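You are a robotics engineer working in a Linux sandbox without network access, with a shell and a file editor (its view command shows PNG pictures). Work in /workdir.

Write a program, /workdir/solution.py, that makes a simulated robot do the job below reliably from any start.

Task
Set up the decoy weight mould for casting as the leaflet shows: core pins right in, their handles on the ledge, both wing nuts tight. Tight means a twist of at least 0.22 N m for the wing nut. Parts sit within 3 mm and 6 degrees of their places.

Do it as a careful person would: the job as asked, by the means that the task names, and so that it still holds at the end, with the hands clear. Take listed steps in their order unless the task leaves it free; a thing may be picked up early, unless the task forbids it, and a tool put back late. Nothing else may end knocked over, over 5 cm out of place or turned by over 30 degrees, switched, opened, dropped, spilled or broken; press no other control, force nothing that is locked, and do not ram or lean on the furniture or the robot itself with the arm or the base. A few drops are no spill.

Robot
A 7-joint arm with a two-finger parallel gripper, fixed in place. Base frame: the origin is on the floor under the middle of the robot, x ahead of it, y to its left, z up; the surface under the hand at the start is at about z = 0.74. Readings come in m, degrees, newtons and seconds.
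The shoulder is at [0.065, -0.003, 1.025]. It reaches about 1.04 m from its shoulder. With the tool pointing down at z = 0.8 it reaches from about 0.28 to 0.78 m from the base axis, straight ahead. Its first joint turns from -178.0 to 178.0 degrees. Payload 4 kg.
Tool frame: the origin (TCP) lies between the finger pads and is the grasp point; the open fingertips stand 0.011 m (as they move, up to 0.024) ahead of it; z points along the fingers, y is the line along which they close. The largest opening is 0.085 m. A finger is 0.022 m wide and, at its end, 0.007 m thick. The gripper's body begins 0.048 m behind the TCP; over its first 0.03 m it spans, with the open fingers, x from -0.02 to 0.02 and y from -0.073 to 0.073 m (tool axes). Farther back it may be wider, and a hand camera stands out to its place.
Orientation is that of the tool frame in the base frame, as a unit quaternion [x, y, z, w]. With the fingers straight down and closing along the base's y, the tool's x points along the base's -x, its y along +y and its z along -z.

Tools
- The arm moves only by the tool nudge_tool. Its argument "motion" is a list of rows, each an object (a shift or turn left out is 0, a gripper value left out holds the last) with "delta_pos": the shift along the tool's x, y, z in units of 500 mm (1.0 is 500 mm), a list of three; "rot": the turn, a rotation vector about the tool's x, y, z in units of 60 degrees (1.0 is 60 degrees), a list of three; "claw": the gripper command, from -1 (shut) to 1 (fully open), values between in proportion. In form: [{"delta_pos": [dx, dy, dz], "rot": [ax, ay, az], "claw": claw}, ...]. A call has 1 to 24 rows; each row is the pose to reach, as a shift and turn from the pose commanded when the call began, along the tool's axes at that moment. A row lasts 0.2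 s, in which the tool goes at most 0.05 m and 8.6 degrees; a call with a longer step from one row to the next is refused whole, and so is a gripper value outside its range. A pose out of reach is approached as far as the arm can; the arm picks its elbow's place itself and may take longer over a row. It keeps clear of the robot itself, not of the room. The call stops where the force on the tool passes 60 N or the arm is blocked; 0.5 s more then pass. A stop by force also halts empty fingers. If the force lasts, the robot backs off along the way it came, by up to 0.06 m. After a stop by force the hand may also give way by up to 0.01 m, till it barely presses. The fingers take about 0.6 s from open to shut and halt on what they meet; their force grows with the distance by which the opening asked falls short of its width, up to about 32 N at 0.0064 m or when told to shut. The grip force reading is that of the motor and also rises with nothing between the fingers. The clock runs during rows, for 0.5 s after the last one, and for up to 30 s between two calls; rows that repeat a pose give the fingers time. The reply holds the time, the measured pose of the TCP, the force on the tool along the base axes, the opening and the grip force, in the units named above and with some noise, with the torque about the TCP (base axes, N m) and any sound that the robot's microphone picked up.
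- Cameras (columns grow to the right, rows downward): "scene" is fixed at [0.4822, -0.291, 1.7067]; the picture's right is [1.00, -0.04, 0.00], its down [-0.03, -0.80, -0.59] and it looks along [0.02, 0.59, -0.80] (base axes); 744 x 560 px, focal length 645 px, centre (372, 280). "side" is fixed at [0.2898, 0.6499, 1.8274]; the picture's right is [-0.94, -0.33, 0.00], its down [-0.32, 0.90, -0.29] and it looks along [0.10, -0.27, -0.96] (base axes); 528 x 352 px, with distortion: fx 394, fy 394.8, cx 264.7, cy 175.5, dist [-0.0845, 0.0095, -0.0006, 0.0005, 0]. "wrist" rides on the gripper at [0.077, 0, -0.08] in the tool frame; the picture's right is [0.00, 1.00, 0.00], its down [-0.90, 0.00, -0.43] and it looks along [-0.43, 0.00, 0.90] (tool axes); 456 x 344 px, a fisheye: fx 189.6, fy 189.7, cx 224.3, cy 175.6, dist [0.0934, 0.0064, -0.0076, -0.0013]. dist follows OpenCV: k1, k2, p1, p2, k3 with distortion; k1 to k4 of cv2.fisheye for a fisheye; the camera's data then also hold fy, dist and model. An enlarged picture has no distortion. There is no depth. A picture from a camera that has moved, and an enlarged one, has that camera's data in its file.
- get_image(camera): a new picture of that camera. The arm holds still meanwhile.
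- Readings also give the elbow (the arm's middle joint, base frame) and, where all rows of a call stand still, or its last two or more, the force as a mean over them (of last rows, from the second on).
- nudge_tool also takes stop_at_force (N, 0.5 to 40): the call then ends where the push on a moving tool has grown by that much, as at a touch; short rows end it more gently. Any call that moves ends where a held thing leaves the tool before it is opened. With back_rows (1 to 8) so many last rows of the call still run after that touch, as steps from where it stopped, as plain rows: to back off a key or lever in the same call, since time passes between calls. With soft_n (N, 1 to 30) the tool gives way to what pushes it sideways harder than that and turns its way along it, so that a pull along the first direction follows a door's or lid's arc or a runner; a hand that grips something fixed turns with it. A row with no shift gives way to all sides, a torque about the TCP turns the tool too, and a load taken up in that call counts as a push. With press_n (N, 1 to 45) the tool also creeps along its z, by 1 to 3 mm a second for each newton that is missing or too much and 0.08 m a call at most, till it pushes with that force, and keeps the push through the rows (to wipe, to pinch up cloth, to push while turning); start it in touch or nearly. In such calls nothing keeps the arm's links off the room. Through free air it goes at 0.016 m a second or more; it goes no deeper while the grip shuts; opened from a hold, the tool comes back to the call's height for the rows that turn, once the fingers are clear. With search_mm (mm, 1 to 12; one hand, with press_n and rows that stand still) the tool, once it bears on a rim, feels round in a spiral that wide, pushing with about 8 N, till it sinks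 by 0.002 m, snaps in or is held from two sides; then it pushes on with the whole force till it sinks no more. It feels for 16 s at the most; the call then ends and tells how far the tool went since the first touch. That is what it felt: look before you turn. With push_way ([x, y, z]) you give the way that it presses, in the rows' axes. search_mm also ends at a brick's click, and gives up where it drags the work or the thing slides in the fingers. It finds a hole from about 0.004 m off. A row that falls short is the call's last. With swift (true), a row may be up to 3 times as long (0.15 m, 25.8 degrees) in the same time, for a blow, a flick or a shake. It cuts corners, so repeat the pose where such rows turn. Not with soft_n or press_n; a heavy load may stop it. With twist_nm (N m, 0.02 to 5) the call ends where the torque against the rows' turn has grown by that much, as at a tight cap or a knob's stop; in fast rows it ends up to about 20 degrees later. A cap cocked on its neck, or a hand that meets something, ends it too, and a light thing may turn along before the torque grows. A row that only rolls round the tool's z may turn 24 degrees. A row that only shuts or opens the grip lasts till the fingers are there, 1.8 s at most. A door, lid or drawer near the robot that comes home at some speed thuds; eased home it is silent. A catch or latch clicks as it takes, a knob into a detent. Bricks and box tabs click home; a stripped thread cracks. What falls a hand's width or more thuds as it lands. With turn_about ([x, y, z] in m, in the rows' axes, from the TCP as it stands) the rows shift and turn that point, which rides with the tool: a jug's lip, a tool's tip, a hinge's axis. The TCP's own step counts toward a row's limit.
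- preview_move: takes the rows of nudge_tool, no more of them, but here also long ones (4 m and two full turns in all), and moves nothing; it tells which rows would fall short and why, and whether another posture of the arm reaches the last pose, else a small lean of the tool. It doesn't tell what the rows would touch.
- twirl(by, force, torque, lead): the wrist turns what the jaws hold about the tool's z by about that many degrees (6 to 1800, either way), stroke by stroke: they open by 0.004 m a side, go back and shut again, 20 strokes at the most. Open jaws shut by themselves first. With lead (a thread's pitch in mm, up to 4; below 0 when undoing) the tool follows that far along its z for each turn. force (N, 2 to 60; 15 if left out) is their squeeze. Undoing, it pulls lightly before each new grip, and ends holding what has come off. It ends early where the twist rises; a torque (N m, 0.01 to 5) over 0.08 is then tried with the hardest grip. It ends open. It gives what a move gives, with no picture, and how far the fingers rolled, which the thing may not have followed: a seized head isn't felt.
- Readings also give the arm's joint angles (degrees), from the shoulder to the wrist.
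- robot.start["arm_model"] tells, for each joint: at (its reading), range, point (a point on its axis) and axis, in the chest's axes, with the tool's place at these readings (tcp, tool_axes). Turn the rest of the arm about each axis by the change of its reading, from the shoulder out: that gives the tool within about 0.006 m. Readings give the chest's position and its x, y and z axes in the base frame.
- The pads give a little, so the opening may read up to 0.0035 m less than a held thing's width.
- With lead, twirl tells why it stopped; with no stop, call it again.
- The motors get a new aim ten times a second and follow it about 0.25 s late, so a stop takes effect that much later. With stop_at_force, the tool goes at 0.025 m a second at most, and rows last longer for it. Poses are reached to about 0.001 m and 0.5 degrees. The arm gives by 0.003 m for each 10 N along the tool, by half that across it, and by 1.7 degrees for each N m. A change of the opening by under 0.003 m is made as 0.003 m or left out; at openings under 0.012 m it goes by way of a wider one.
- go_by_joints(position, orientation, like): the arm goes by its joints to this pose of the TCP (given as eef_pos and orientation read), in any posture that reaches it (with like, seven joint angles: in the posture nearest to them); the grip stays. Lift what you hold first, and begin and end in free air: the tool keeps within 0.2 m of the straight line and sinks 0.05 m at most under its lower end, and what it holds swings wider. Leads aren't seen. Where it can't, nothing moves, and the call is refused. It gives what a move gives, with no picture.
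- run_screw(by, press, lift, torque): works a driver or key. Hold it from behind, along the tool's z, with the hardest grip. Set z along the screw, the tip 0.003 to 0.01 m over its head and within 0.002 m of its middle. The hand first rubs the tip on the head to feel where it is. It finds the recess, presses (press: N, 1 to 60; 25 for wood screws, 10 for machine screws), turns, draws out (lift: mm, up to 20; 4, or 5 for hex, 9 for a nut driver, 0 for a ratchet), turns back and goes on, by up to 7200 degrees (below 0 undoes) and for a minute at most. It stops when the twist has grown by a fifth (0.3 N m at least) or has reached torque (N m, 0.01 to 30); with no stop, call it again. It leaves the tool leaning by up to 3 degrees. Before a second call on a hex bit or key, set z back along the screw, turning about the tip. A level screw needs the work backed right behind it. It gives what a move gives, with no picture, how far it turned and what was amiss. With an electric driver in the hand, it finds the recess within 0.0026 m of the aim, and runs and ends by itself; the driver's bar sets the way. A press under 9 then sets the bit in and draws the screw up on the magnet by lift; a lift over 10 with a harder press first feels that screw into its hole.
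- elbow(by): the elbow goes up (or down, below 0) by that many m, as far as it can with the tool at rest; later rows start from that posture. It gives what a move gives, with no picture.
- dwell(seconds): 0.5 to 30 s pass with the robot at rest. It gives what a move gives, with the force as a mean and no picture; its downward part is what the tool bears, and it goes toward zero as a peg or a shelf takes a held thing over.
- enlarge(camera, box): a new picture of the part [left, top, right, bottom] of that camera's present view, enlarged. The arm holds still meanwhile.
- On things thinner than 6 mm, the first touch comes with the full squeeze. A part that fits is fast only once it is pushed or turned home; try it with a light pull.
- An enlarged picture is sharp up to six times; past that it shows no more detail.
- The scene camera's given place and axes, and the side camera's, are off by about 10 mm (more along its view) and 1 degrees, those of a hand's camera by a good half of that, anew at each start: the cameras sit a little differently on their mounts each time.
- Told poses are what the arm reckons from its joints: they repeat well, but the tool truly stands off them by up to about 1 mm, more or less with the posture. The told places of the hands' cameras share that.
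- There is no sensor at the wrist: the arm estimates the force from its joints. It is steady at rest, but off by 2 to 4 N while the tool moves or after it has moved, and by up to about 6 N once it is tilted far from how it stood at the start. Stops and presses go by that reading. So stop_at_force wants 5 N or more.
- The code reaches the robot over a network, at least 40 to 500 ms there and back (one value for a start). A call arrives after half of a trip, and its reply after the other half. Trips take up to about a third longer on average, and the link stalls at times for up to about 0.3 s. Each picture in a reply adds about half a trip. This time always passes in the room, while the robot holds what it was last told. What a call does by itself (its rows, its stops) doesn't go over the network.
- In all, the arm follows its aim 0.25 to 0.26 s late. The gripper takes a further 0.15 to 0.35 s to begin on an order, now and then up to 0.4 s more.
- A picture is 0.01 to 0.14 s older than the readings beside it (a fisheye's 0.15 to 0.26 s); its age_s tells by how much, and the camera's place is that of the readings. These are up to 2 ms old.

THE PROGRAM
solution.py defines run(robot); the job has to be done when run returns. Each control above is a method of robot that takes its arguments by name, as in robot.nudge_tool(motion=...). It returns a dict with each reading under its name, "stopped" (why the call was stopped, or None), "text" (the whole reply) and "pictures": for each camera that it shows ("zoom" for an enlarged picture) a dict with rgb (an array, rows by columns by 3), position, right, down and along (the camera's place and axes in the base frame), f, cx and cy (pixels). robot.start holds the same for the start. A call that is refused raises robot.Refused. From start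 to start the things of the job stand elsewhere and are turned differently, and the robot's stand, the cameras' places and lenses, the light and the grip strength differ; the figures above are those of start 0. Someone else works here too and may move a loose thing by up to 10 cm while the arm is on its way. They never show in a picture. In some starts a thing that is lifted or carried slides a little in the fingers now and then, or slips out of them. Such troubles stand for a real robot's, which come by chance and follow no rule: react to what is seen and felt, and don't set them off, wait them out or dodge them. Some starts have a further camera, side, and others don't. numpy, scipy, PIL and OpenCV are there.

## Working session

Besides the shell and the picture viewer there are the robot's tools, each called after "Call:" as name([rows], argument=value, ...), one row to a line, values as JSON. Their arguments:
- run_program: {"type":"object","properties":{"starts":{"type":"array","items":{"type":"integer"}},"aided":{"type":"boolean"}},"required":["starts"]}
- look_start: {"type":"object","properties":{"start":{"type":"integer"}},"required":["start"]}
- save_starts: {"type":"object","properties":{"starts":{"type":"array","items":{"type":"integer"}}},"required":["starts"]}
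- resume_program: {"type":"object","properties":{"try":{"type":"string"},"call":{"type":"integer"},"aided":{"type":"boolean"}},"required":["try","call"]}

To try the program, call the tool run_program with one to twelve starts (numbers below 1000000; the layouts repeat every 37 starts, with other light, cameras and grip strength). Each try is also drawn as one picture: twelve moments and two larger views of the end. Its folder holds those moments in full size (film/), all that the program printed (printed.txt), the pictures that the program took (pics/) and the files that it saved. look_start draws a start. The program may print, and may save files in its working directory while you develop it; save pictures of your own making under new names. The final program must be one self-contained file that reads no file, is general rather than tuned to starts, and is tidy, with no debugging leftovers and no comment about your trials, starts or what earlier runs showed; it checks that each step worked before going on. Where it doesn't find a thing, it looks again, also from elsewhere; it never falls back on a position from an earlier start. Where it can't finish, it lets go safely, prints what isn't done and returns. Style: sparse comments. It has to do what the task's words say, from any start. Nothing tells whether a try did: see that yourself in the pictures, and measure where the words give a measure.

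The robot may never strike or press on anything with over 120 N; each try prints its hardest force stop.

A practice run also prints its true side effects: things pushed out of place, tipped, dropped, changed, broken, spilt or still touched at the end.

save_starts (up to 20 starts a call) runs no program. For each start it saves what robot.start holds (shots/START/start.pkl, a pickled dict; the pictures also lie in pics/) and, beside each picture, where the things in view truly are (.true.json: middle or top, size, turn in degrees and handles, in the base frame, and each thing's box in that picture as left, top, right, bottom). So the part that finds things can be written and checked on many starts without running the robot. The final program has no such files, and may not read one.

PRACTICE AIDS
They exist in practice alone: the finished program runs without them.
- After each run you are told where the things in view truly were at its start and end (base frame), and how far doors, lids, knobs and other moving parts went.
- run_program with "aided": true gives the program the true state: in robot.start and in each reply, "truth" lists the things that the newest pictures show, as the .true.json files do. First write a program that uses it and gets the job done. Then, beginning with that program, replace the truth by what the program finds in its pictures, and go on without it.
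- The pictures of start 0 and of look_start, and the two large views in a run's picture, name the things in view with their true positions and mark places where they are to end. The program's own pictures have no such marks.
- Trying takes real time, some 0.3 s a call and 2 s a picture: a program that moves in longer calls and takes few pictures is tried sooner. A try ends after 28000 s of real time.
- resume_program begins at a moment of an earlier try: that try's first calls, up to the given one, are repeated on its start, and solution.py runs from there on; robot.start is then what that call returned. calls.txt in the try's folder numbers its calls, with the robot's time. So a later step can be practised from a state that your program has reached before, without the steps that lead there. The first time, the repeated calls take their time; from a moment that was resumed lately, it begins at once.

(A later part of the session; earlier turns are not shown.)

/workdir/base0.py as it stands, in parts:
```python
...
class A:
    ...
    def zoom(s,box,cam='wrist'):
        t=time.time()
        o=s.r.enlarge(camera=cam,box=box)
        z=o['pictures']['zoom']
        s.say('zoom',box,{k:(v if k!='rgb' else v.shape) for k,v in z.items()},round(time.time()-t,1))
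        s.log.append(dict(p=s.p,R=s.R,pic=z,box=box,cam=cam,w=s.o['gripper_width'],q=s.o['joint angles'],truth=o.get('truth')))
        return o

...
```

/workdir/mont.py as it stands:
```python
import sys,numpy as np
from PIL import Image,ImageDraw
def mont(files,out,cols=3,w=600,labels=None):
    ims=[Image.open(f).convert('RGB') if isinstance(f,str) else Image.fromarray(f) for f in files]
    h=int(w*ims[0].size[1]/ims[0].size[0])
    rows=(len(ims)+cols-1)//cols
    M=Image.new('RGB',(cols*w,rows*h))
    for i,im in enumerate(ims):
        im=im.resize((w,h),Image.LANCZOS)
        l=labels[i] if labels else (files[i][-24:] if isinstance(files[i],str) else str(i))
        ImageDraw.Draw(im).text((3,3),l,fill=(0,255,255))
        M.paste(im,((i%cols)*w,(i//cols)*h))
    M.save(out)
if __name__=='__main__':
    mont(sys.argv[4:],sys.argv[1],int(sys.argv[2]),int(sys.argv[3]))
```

View /workdir/m1.png

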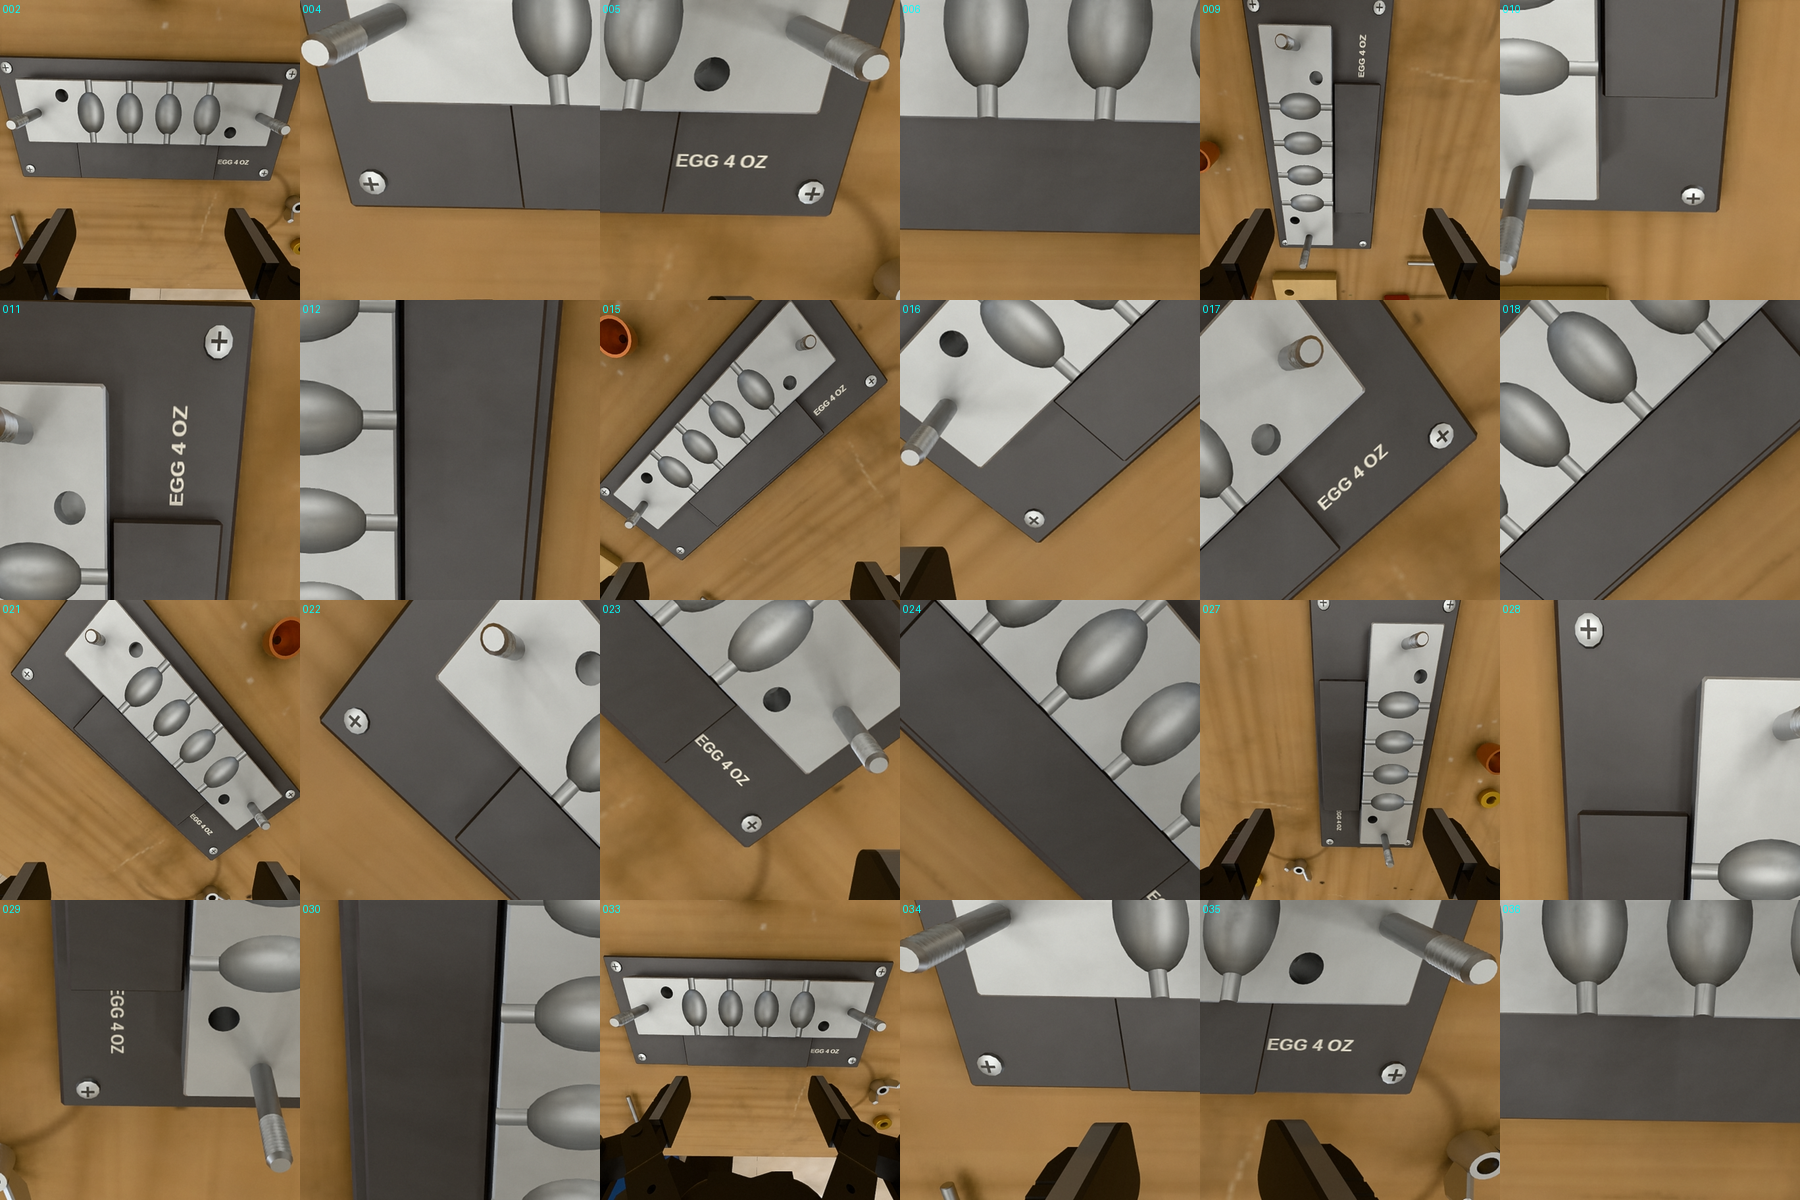

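View /workdir/m2.png

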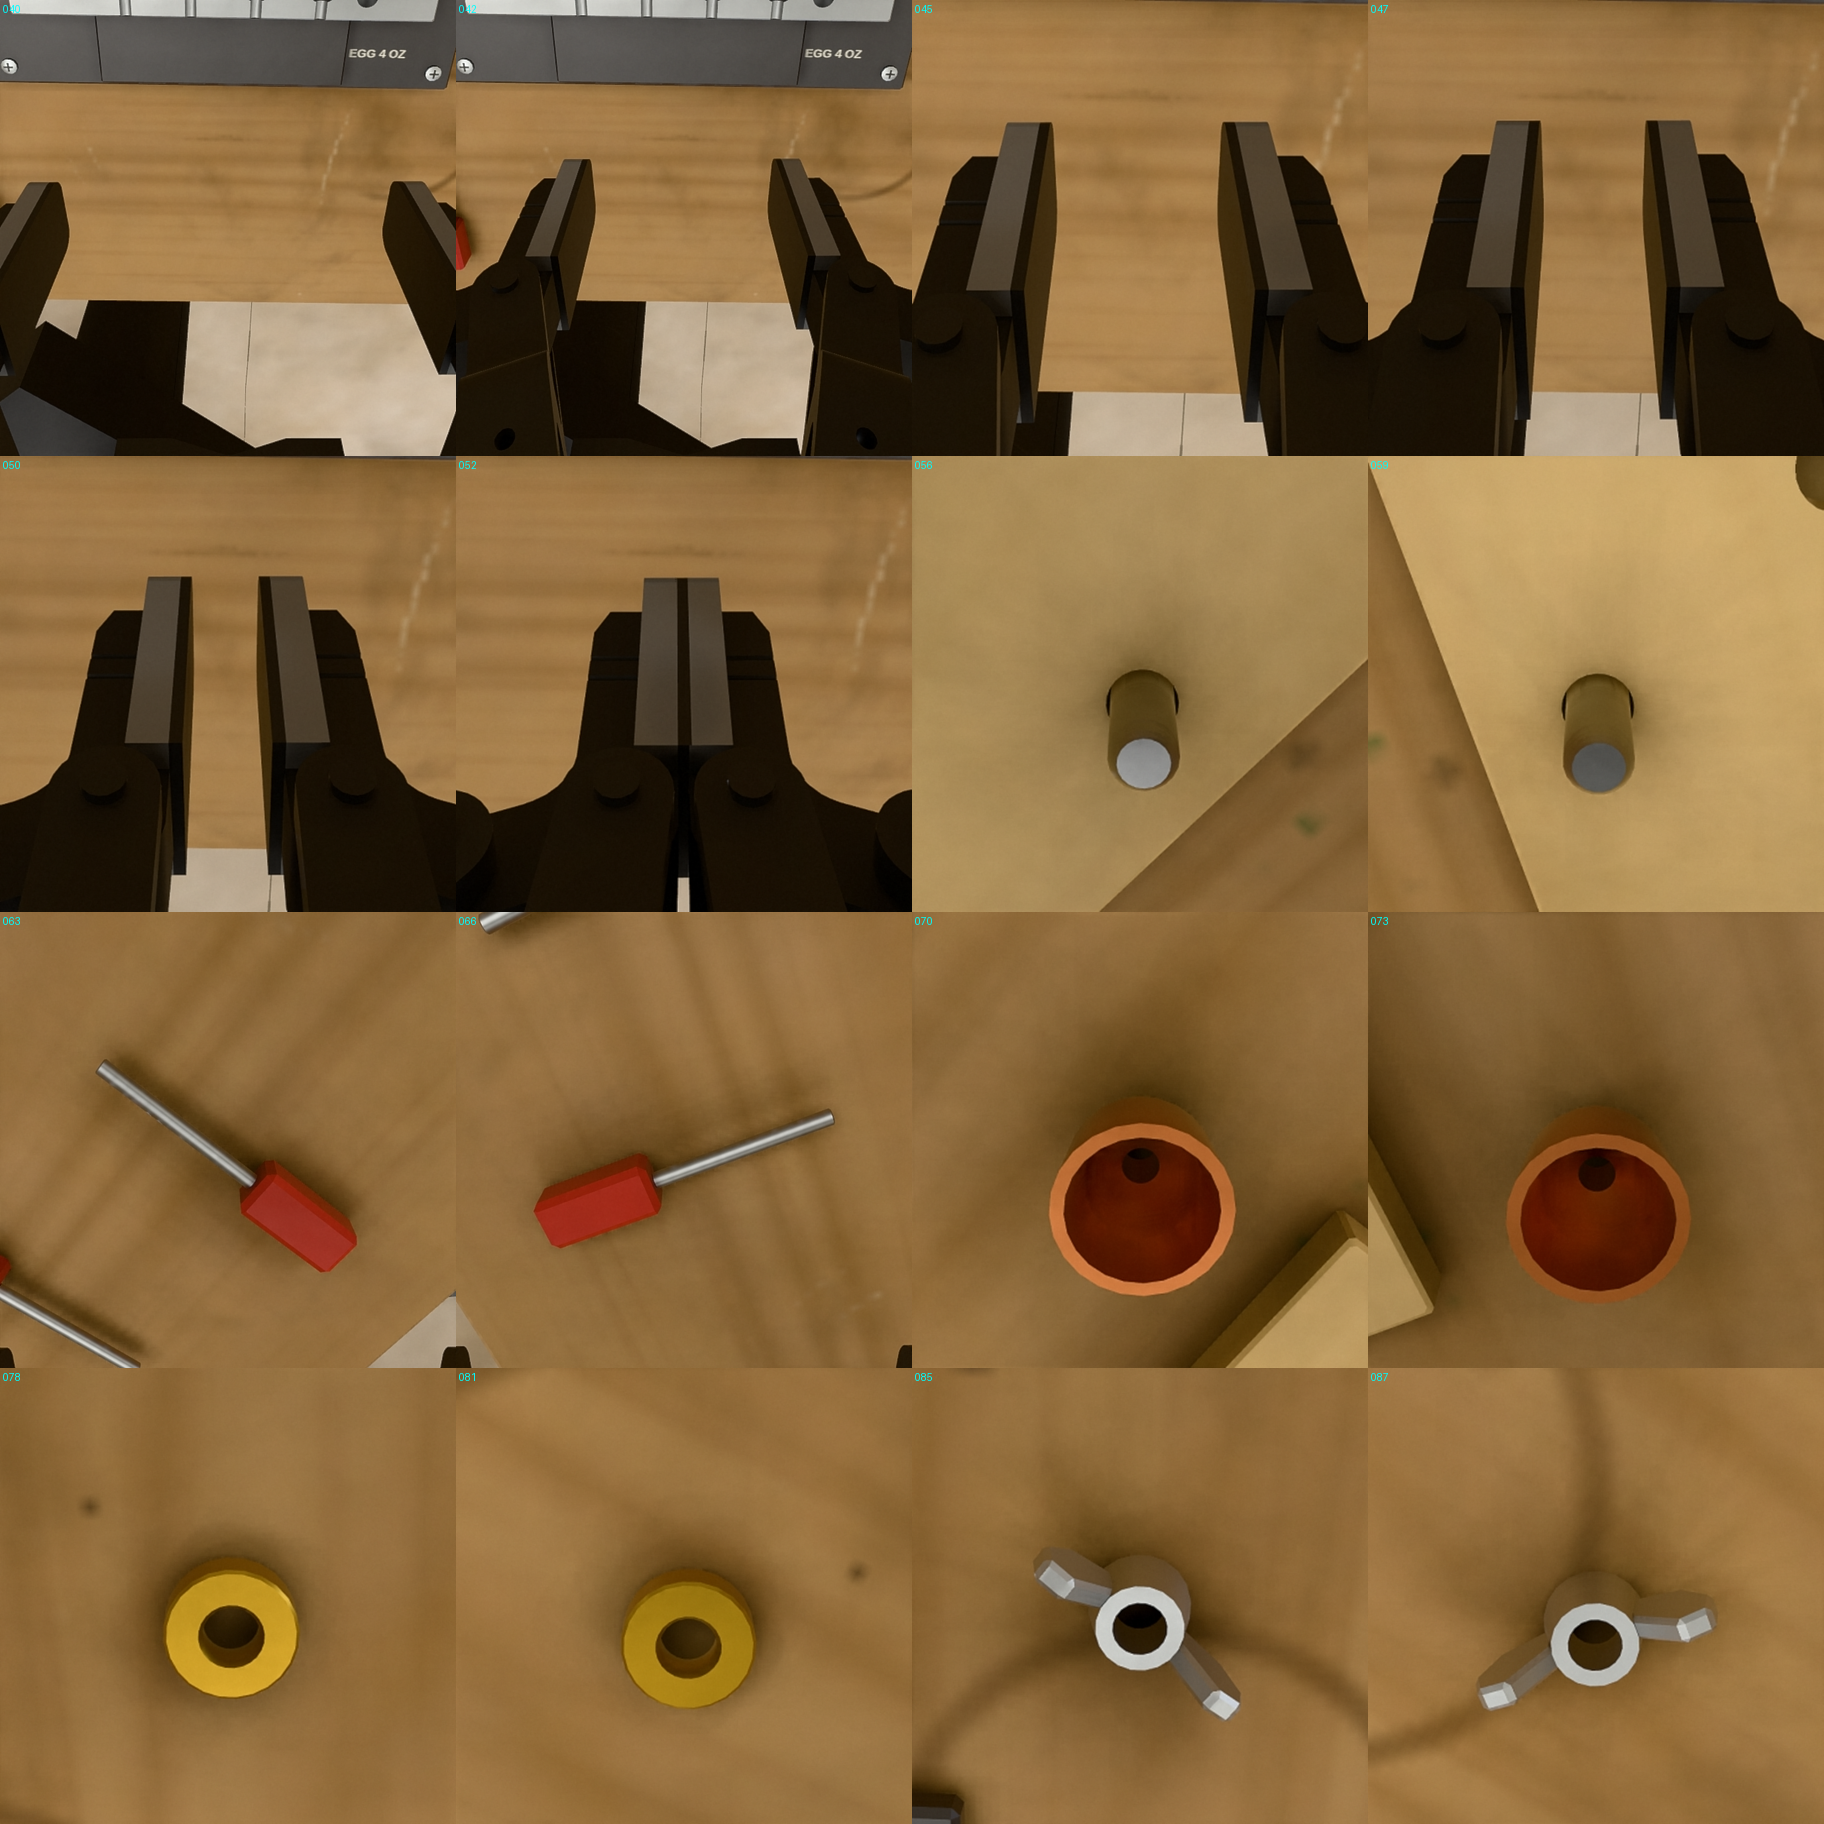

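```bash
cd /workdir; mkdir -p dev; cat > dev/ef.py <<'E'
import json,glob,numpy as np,cv2
from PIL import Image
from scipy.spatial.transform import Rotation as Rot
from scipy.ndimage import map_coordinates
def loadpic(f):
    d=json.load(open(f.replace('.png','.json'))); d={k:(np.array(v) if isinstance(v,list) else v) for k,v in d.items()}
    d['rgb']=np.array(Image.open(f).convert('RGB')); return d
class V:
    def __init__(s,d):
        s.rgb=d['rgb']; s.f=d['f']; s.c=np.array([d['cx'],d['cy']])-OFF
        s.R0=Rot.from_matrix(np.array([d['right'],d['down'],d['along']]).T).as_matrix(); s.p0=np.array(d['position'])
        s.img=cv2.GaussianBlur(np.sqrt(s.rgb.astype(np.float32)+4)*16,(0,0),.8); s.cal(np.zeros(6))
    def cal(s,k):
        s.p=s.p0+s.R0@k[:3]; s.R=s.R0@Rot.from_rotvec(k[3:]).as_matrix()
    def px(s,P):
        q=(np.asarray(P)-s.p)@s.R; return q[...,:2]/q[...,2:]*s.f+s.c
    def ray(s,uv):
        d=np.append((np.array(uv)-s.c)/s.f,1); d=s.R@d; return d/np.linalg.norm(d)
    def on(s,uv,z):
        d=s.ray(uv); return s.p+d*(z-s.p[2])/d[2]
OFF=0.5
def circle(c,r,n=32,a0=0,a1=2*np.pi):
    a=a0+(np.arange(n)+.5)/n*(a1-a0); z=0*a
    return np.array(c)+r*np.c_[np.cos(a),np.sin(a),z], np.c_[-np.sin(a),np.cos(a),z]
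def line(a,b,n=12):
    a,b=np.array(a,float),np.array(b,float); t=(np.arange(n)+.5)/n
    return a+np.outer(t,b-a), np.tile((b-a)/np.linalg.norm(b-a),(n,1))
def cat(L): return np.vstack([l[0] for l in L]),np.vstack([l[1] for l in L])
def seek(v,uv,n,rng):
    t=np.arange(-rng-1,rng+1.01,.5); g=uv[:,None]+t[None,:,None]*n[:,None]
    s=cv2.remap(v.img,g[...,0].astype(np.float32),g[...,1].astype(np.float32),cv2.INTER_LINEAR,borderMode=cv2.BORDER_REPLICATE)
    d=np.linalg.norm(s[:,2:]-s[:,:-2],axis=2); t=t[1:-1]
    i=np.argmax((d*np.exp(-.5*(t/rng)**2))[:,1:-1],1)+1; j=np.arange(len(i))
    a,b,c=d[j,i-1],d[j,i],d[j,i+1]
    off=t[i]+.5*np.clip(.5*(a-c)/np.minimum(a-2*b+c,-1e-6),-1,1)
    h,w=v.img.shape[:2]; ok=(uv>2).all(1)&(uv[:,0]<w-3)&(uv[:,1]<h-3)&(b>=a)&(b>=c)
    return off,b*ok
def fit(model,x0,sig,views,rngs=(10,6,4,3,2,2),thr=6):
    x=np.array(x0,float); x0=x.copy(); sig=np.array(sig,float)
    def pr(x,tang=False):
        o=[]
        for v,(P,T) in zip(views,model(x,views)):
            uv=v.px(P)
            if tang:
                t=v.px(P+T*1e-4)-uv; t/=np.linalg.norm(t,axis=1)[:,None]+1e-12; o.append((uv,np.c_[t[:,1],-t[:,0]]))
            else:o.append(uv)
        return o
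    for rng in rngs:
        o=pr(x,True); m=[seek(v,uv,n,rng) for v,(uv,n) in zip(views,o)]
        uv=np.vstack([a for a,b in o]); n=np.vstack([b for a,b in o]); off=np.concatenate([a for a,b in m]); st=np.concatenate([b for a,b in m])
        J=np.zeros((len(uv),len(x)))
        for i in np.nonzero(sig)[0]:
            e=np.zeros(len(x)); e[i]=1e-5; J[:,i]=((np.vstack(pr(x+e))-uv)*n).sum(1)/1e-5*sig[i]
        w0=np.clip(st/thr-1,0,1); r=off; pri=np.where(sig>0,(x-x0)/np.where(sig>0,sig,1),0)
        for k in range(6):
            w=w0/(1+(r/max(.5,rng*.5*.7**k))**2)**2
            d=np.linalg.solve(J.T@(J*w[:,None])+np.eye(len(x)),J.T@(w*off)-pri); r=off-J@d
        x=x+d*sig
    pr(x)
    return x,r,w0
def draw(v,P,z=1,col=(0,255,0)):
    im=cv2.resize(v.rgb,None,fx=z,fy=z,interpolation=cv2.INTER_CUBIC)
    for u in v.px(P):
        if np.abs(u).max()<3000: cv2.circle(im,tuple(np.round(((u+.5)*z-.5)*8).astype(int)),8,col,-1,cv2.LINE_AA,3)
    return im
E
cat > dev/meas1.py <<'E'
import sys; sys.path[:0]=['/workdir/dev','/workdir']
from ef import *
from scipy.optimize import least_squares
F=sorted(glob.glob('/workdir/runs/004_start0/pics/*zoom.png'))
vs=[V(loadpic(f)) for f in F[:24]]
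k=456/300
obs={ 'hL':{0:(62,95),4:(1295-1200,220),8:(646-600,478-300),12:(136,650-600),16:(1420-1200,676-600),20:(667-600,992-900)},
'hR':{0:(230,132),4:(1316-1200,78),8:(790-600,382-300),12:(224,799-600),16:(1372-1200,819-600),20:(824-600,1026-900)},
'sL':{0:(11,125),4:(1304-1200,263),8:(629-600,524-300),12:(91,636-600),16:(1422-1200,639-600),20:(615-600,1023-900)},
'sR':{0:(286,130),4:(1280-1200,40),8:(810-600,341-300),12:(266,826-600),16:(1390-1200,861-600),20:(882-600,1027-900)},
'cFL':{0:(30,169),4:(1363-1200,244),8:(681-600,550-300),12:(27,674-600),20:(641-600,1057-900)},
'cFR':{0:(264,173),4:(1380-1200,7),8:(871-600,381-300),12:(213,851-600),16:(1329-1200,842-600),20:(852-600,1061-900)},
'cBL':{0:(6,67),8:(605-600,492-300),20:(616-600,966-900)},
'cBR':{0:(291,73),12:(290,794-600),20:(881-600,972-900)}}
N=list(obs)
def res(x):
    for v in vs: v.cal(x[:6])
    return np.concatenate([vs[i].px(x[6+3*j:9+3*j])-np.array(u)*k for j,n in enumerate(N) for i,u in obs[n].items()])
x0=np.r_[np.zeros(6),np.tile([.52,.33,.77],len(N))]
r=least_squares(res,x0,loss='soft_l1'); x=r.x; print(np.round(x[:6],4),r.fun.std())
P=x[6:].reshape(-1,3); c=(P[2]+P[3])/2; a=np.arctan2(*(P[3]-P[2])[1::-1]); print(c,np.degrees(a))
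for n,p in zip(N,P): print(n,np.round(Rot.from_euler('z',-a).apply(p-[c[0],c[1],0])*1e3,1))
E
python3 dev/meas1.py
```

```text
[ 6.860e-02  7.180e-02 -7.420e-02 -1.000e-04 -4.355e-01  9.177e-01] 0.8495545114505196
[0.5499142  0.31403359 0.89632449] -103.04192870959065
hL [-69.7  14.1 859.1]
hR [ 69.9 -14.1 859.3]
sL [-91.9  -0.  895.9]
sR [ 91.9  -0.  896.7]
cFL [-118.8  -60.8  842.9]
cFR [118.1 -61.4 844.1]
cBL [-123.4   33.   834.7]
cBR [118.   32.5 843.4]
```

```bash
cd /workdir; sed -i 's/return np.concatenate(\[vs\[i\]/return np.concatenate([x[:3]\/.004,x[3:6]\/.008]+[vs[i]/' dev/meas1.py; python3 dev/meas1.py
```

```text
[-0.0013 -0.0038 -0.0015  0.0036  0.0012  0.0011] 0.9165254933283273
[0.53819467 0.35121252 0.79828507] -44.87388914873268
hL [-69.6  14.  760.6]
hR [ 69.8 -14.1 761. ]
sL [-91.7  -0.  797.7]
sR [ 91.7  -0.  798.8]
cFL [-118.5  -60.8  744.5]
cFR [118.2 -61.4 745.6]
cBL [-121.3   33.   739.3]
cBR [118.   32.4 745.4]
```

```bash
cd /workdir; cat > dev/meas2.py <<'E'
import sys; sys.path[:0]=['/workdir/dev','/workdir']
from ef import *
import mont
F=sorted(glob.glob('/workdir/runs/004_start0/pics/*zoom.png'))[:26]+['/workdir/runs/003_start0/pics/%03d_zoom.png'%i for i in(3,8,9,10)]
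vs=[V(loadpic(f)) for f in F]
names='kx ky kz ka kb kc x y yaw zt hu hv hr su sz sr cu cf cb cz cr L W pu pf pb pz lu lf lz'.split()
x0=[-.0013,-.0038,-.0015,.0036,.0012,.0011,.5382,.3512,np.radians(-44.87),.761,.0697,.014,.0052,.0917,.0372,.0033,.1183,-.061,.0327,-.016,.0045,.105,.026,.127,-.070,.041,-.016,.066,-.068,-.006]
sig=[.004]*3+[.008]*3+[.003,.003,.01]+[.002]*21
def model(x,views):
    g=dict(zip(names,x)); globals().update(g); out=[]
    R=Rot.from_euler('z',yaw).as_matrix(); o=np.array([g['x'],g['y'],zt])
    for v in views:
        c=R.T@(v.p0-o)
        v.cal(x[:6])
        C=[circle([-hu,hv,0],hr),circle([hu,-hv,0],hr),circle([-su,0,sz],sr,24),circle([su,0,sz],sr,24)]
        for s in(-1,1):
            C+=[circle([s*cu,cf,cz],cr,16),circle([s*cu,cb,cz],cr,16)]
            if s*c[0]<.1: C+=[line([s*L,-W*.9,0],[s*L,W*.9,0],16)]
            if s*c[1]<.02: C+=[line([-L*.98,s*W,0],[L*.98,s*W,0],60)]
            if s*c[0]<.12: C+=[line([s*pu,pf,pz],[s*pu,pb,pz],20)]
        if c[1]>-.07: C+=[line([-pu,pf,pz],[pu,pf,pz],40)]
        if c[1]<.04: C+=[line([-pu,pb,pz],[pu,pb,pz],40)]
        P,T=cat(C); out.append((P@R.T+o,T@R.T))
    return out
x,r,w=fit(model,x0,sig,vs,(12,10,8,6,4,3,2,2))
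print({n:round(a*1e3,2) for n,a in zip(names,x)},np.median(abs(r[w>0])))
M=model(x,vs); I=[0,1,2,5,6,9,10,13,17,18,27,29]
mont.mont([draw(vs[i],M[i][0]) for i in I],'/workdir/m1.png',4,456)
E
python3 dev/meas2.py 2>&1 | sed 's/np.float64//g'
```

```text
{'kx': (-1.31), 'ky': (-3.62), 'kz': (-1.98), 'ka': (5.75), 'kb': (2.08), 'kc': (-4.78), 'x': (538.15), 'y': (351.44), 'yaw': (-780.08), 'zt': (760.36), 'hu': (70.03), 'hv': (13.99), 'hr': (5.09), 'su': (92.08), 'sz': (38.0), 'sr': (3.0), 'cu': (119.02), 'cf': (-61.02), 'cb': (32.96), 'cz': (-16.54), 'cr': (4.35), 'L': (104.37), 'W': (25.69), 'pu': (130.05), 'pf': (-72.05), 'pb': (40.61), 'pz': (-19.43), 'lu': (66.0), 'lf': (-68.0), 'lz': (-6.0)} 0.18267471948768194
```

View /workdir/m1.png

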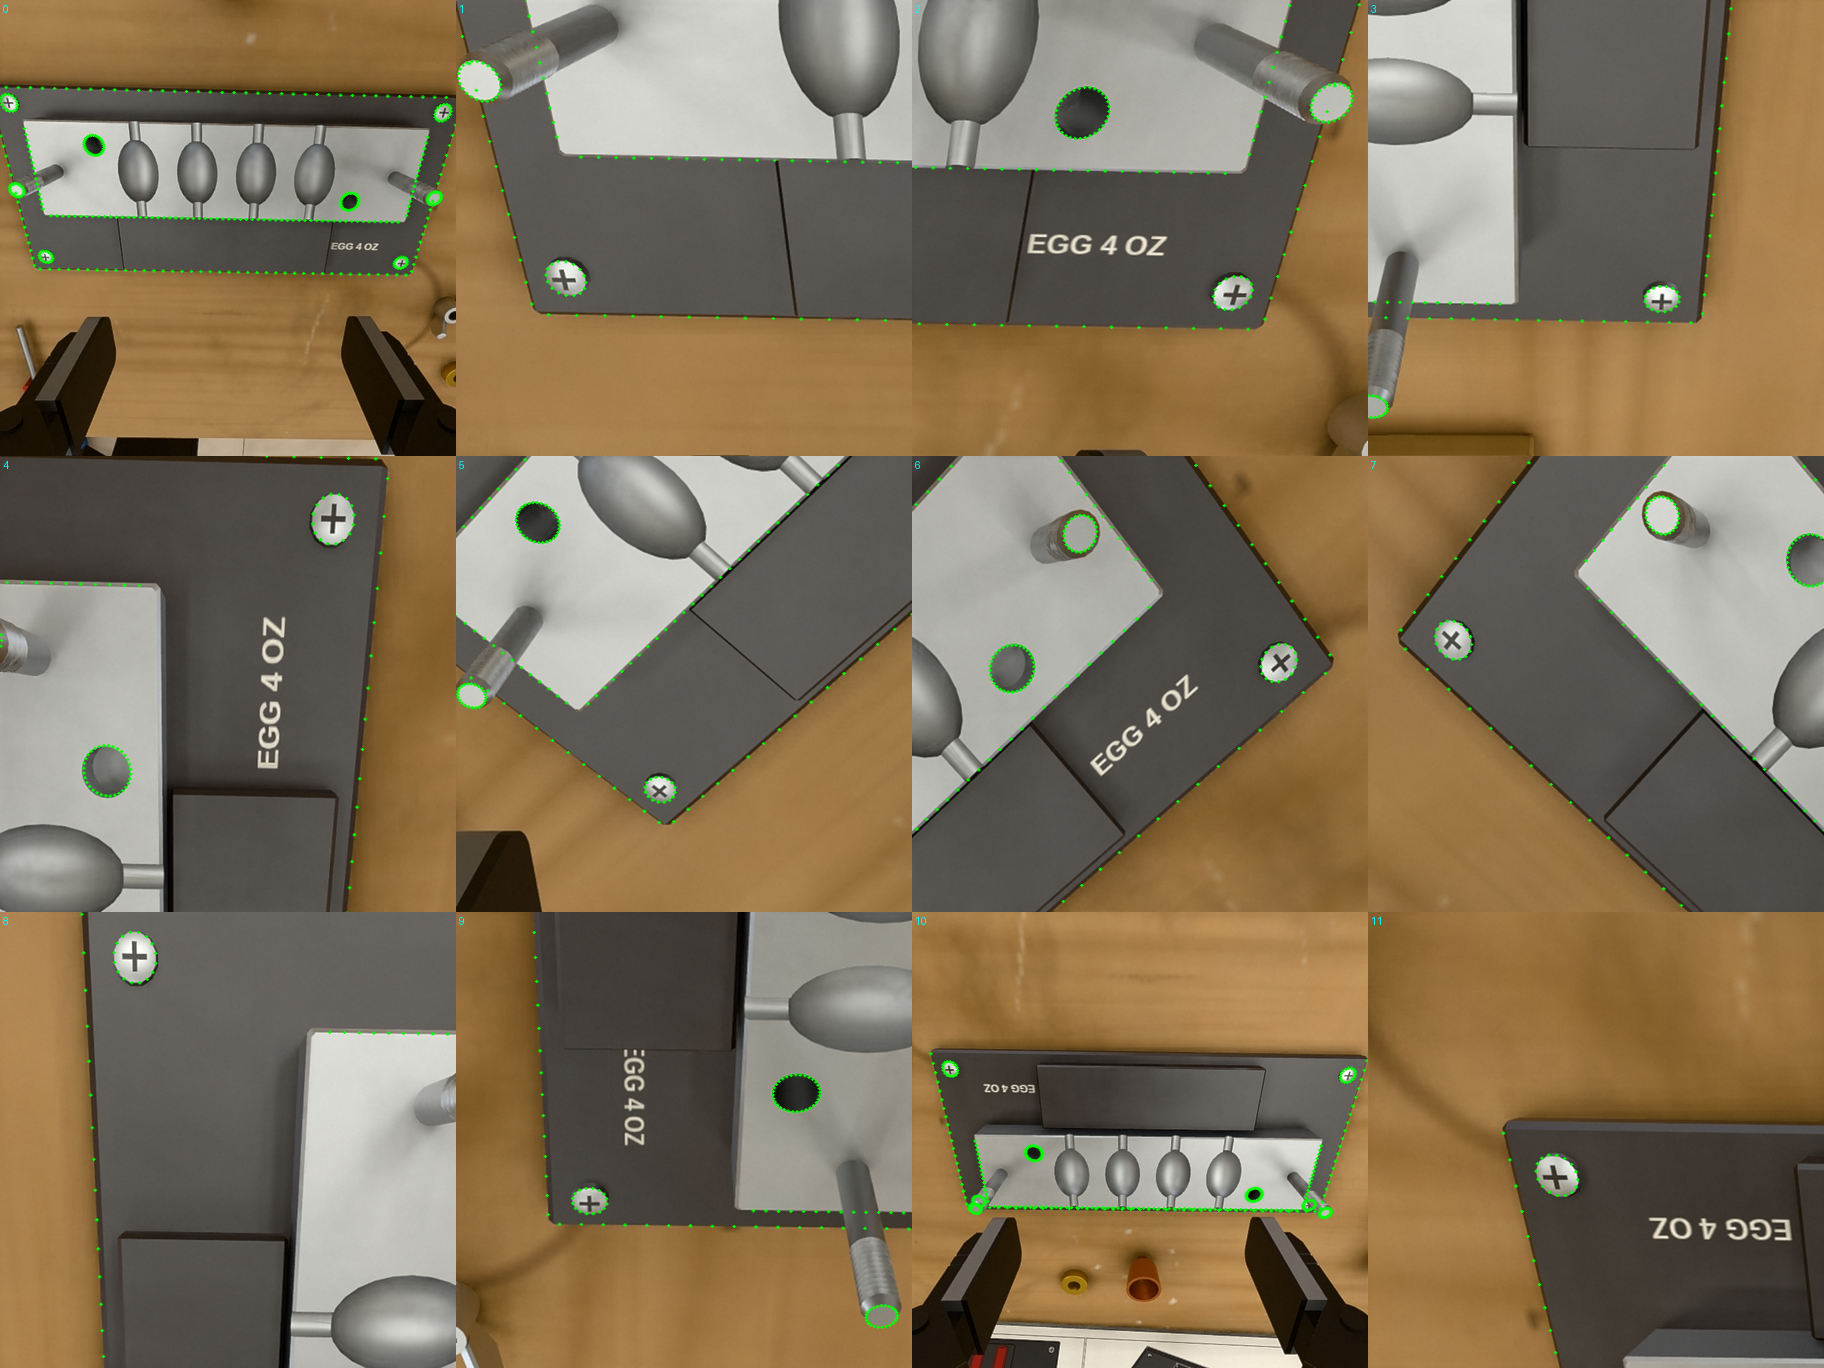

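```bash
cd /workdir; cat > dev/meas3.py <<'E'
import sys; sys.path[:0]=['/workdir/dev','/workdir']
from ef import *
import mont
K=np.array([-1.31,-3.62,-1.98,5.75,2.08,-4.78])/1e3
R=Rot.from_euler('z',-.78008).as_matrix(); o=np.array([.53815,.35144,.76036])
def get(run,i):
    v=V(loadpic(f'/workdir/runs/{run}_start0/pics/{i:03d}_zoom.png')); v.cal(K); return v
def plane(v,O,A,B,ar,br,res=.0001,step=.005):
    a=np.arange(*ar,res); b=np.arange(*br,res)[::-1]
    P=O+a[None,:,None]*A+b[:,None,None]*B; uv=v.px(P).astype(np.float32)
    im=cv2.remap(v.rgb,uv[...,0],uv[...,1],cv2.INTER_CUBIC); im=(255*(im/255.)**.7).astype(np.uint8)
    for t in np.arange(np.ceil(ar[0]/step),ar[1]/step):
        x=int(round((t*step-ar[0])/res)); im[::4,min(x,im.shape[1]-1)]=(0,255,255); cv2.putText(im,'%g'%round(t*step*1e3),(x+1,10),0,.35,(0,255,0))
    for t in np.arange(np.ceil(br[0]/step),br[1]/step):
        y=len(b)-1-int(round((t*step-br[0])/res)); im[y,::4]=(0,255,255); cv2.putText(im,'%g'%round(t*step*1e3),(0,y-1),0,.35,(0,255,0))
    return im
if __name__=='__main__':
    U,Vv,Z=R.T
    ims=[plane(get('003',9),o,U,Vv,(-.03,.03),(-.03,.03)),
    plane(get('004',12),o-Z*.008,U,Vv,(-.03,.03),(-.08,-.02)),
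    plane(get('004',11),o-Z*.008,U,Vv,(.04,.1),(-.08,-.02)),
    plane(get('004',28),o-Z*.008,U,Vv,(-.1,-.04),(-.08,-.02)),
    plane(get('003',10),o-Vv*.072,U,Z,(.08,.14),(-.04,.02)),
    plane(get('004',29),o,Vv,Z,(-.03,.03),(-.01,.05)) ]
    ims[-1]=plane(get('004',29),o+U*.092,Vv,Z,(-.03,.03),(-.01,.05))
    mont.mont(ims,'/workdir/m1.png',3,600)
E
python3 dev/meas3.py
```

```text
(no output)
```

View /workdir/m1.png

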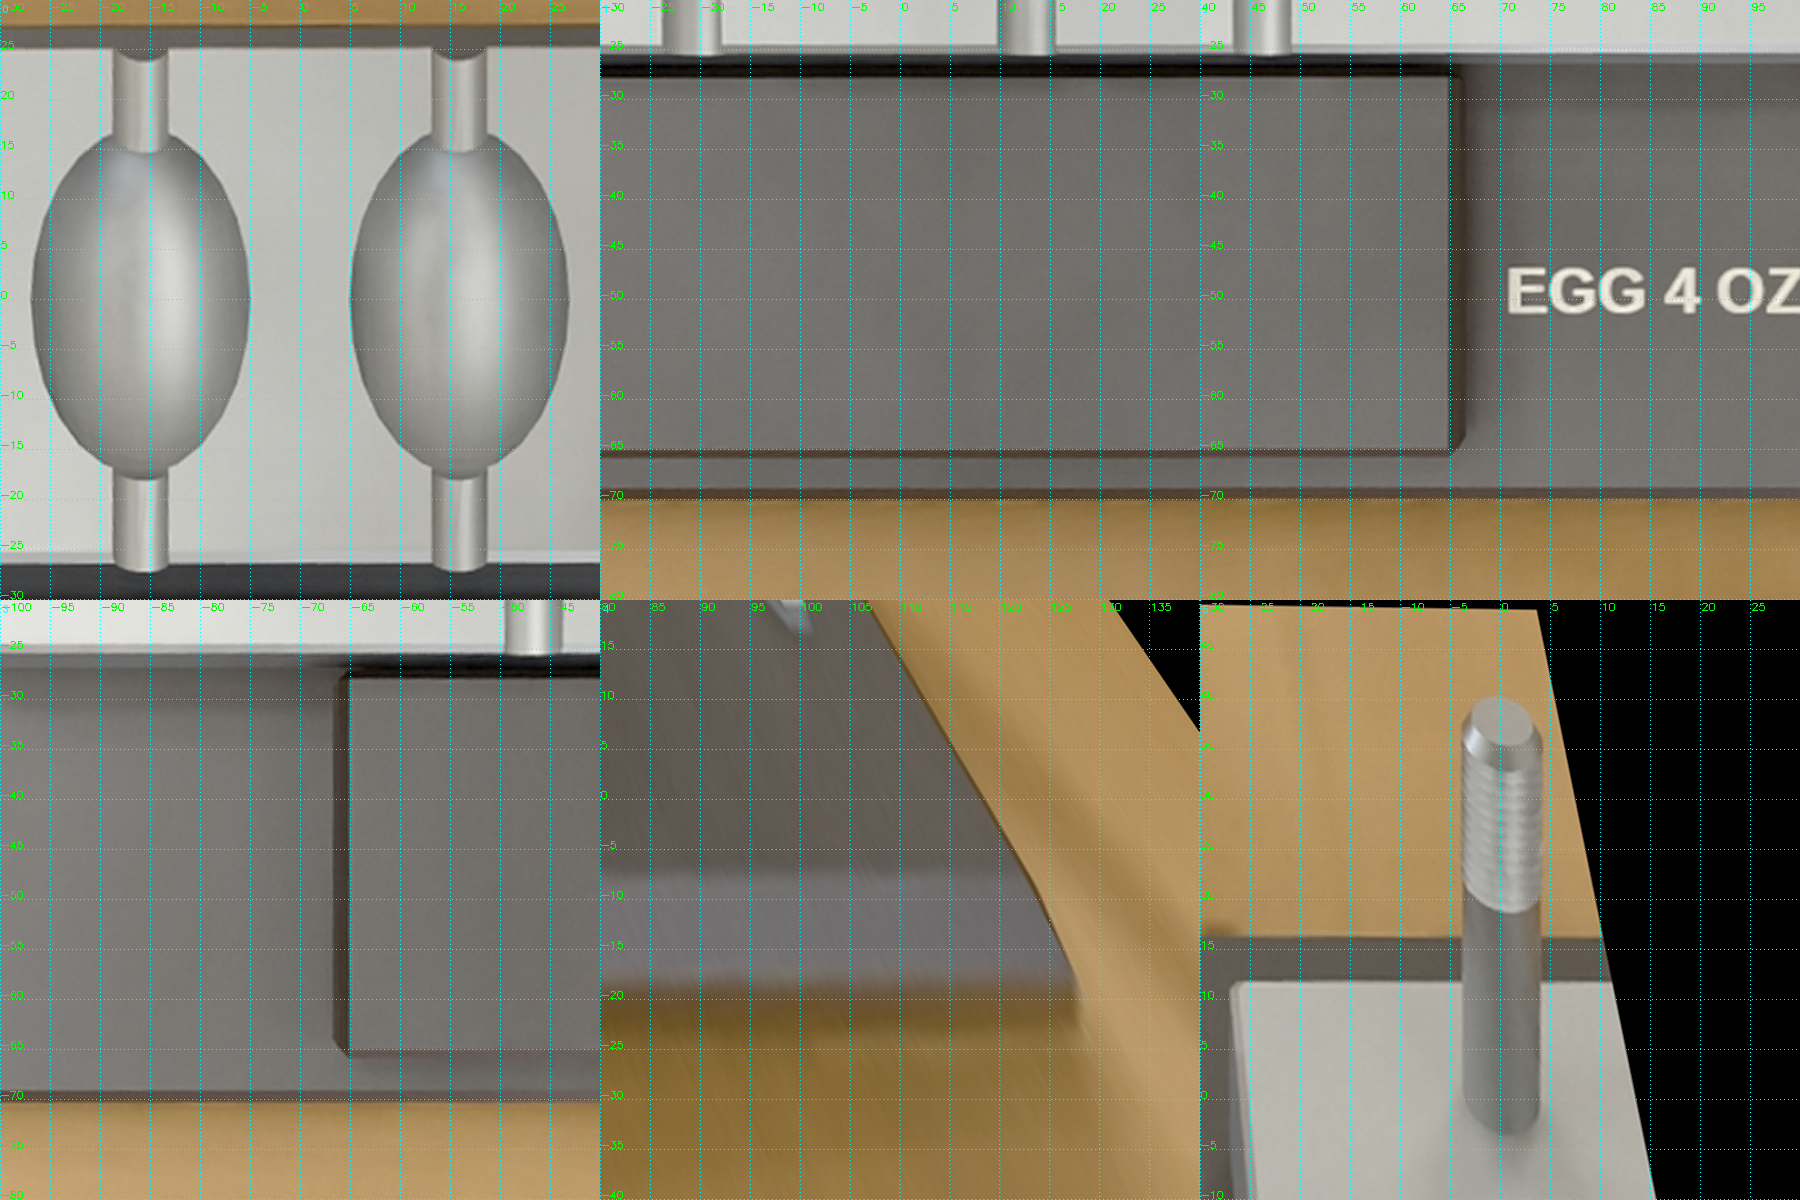

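```bash
cd /workdir; cat > dev/meas4.py <<'E'
import sys; sys.path[:0]=['/workdir/dev','/workdir']
from meas3 import *
ims=[]
def tri(vs,uvs):
    A=np.zeros((3,3)); b=np.zeros(3)
    for v,uv in zip(vs,uvs):
        d=v.ray(uv); M=np.eye(3)-np.outer(d,d); A+=M; b+=M@v.p
    return np.linalg.solve(A,b)
for name,ids,uvs,rs in (('pin',(56,59),[(231,307),(230,311)],[.0037]),('cup',(70,73),[(230,298),(230,306)],[.013,.011]),('collar',(78,81),[(231,266),(232,277)],[.0107,.0052]),('nut',(85,87),[(227,260),(227,276)],[.0065,.004])):
    vs=[get('004',i) for i in ids]; c=tri(vs,uvs)
    def model(x,views): return [cat([circle(x[:3],r,48) for r in x[3:]])]*2
    x,r,w=fit(model,np.r_[c,rs],[.003]*(3+len(rs)),vs,(10,8,6,4,3,2,2))
    print(name,np.round(x*1e3,2),np.median(abs(r)))
    ims+=[draw(vs[0],model(x,vs)[0][0])]
    if name=='nut':
        print([np.round((tri(vs,u)-x[:3])*1e3,1) for u in ([(143,211),(128,330)],[(311,337),(328,257)])])
vs=[get('004',i) for i in (63,66)]
for u in ([(102,156),(374,205)],[(255,272),(199,269)]): print('rod',np.round(tri(vs,u)*1e3,1))
def model(x,views):
    R=Rot.from_euler('z',x[3]).as_matrix(); L,W,h,rl,rr=x[4:9]
    P,T=cat([line([-L,s*W,h],[-x[9],s*W,h]) for s in(-1,1)]+[line([-L,-W,h],[-L,W,h],6),line([-x[9],-W,h],[-x[9],W,h],6)]+[line([.003,s*rr,0],[rl,s*rr,0],20) for s in(-1,1)]+[line([rl,-rr,0],[rl,rr,0],4)])
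    return [(P@R.T+x[:3],T@R.T)]*2
a,b=tri(vs,[(102,156),(374,205)]),tri(vs,[(255,272),(199,269)])
x,r,w=fit(model,np.r_[b,np.arctan2(*(a-b)[1::-1]),.033,.006,.008,.056,.0025,.002],[.002]*3+[.02]+[.001]*5+[0],vs,(5,4,3,2,2)); print(np.round(x*1e3,2))
ims+=[draw(v,model(x,vs)[0][0]) for v in vs]
# pads
Rc=np.array([[0,1,0],[-.9027,0,-.4304],[-.4304,0,.9027]]).T
for i,w in ((40,.0851),(42,.0504),(45,.0264),(47,.0163),(50,.0104),(52,0)):
    v=get('004',i); v.R0=Rot.from_matrix(Rc).as_matrix(); v.p0=np.array([.077,0,-.08]); v.cal(K)
    im=plane(v,np.array([.011,0,0]),np.array([0,1.,0]),np.array([0,0,1.]),(-.025+(w/2 if w>.03 else 0),.0206+(w/2 if w>.03 else 0)),(-.018,.0276))
    ims.append(im)
mont.mont(ims,'/workdir/m1.png',4,456)
E
python3 dev/meas4.py
```

```text
pin [368.61 509.48 770.69   3.71] 0.3227661867982027
cup [464.34 554.24 764.7   13.21  11.1 ] 0.5779581050710855
collar [557.58  95.56 742.77  10.62   5.21] 0.6314980539104802
nut [584.21 161.52 746.55   7.     4.25] 0.3177078802814026
[array([ 1. ,  1.2, 13.7]), array([ 3.7,  0.3, 25.1])]
rod [344.5 373.8 742.8]
rod [306.4 334.9 743. ]
[306.45 335.05 743.3  787.44  34.7    6.07   7.19  55.05   1.36   2.  ]
```

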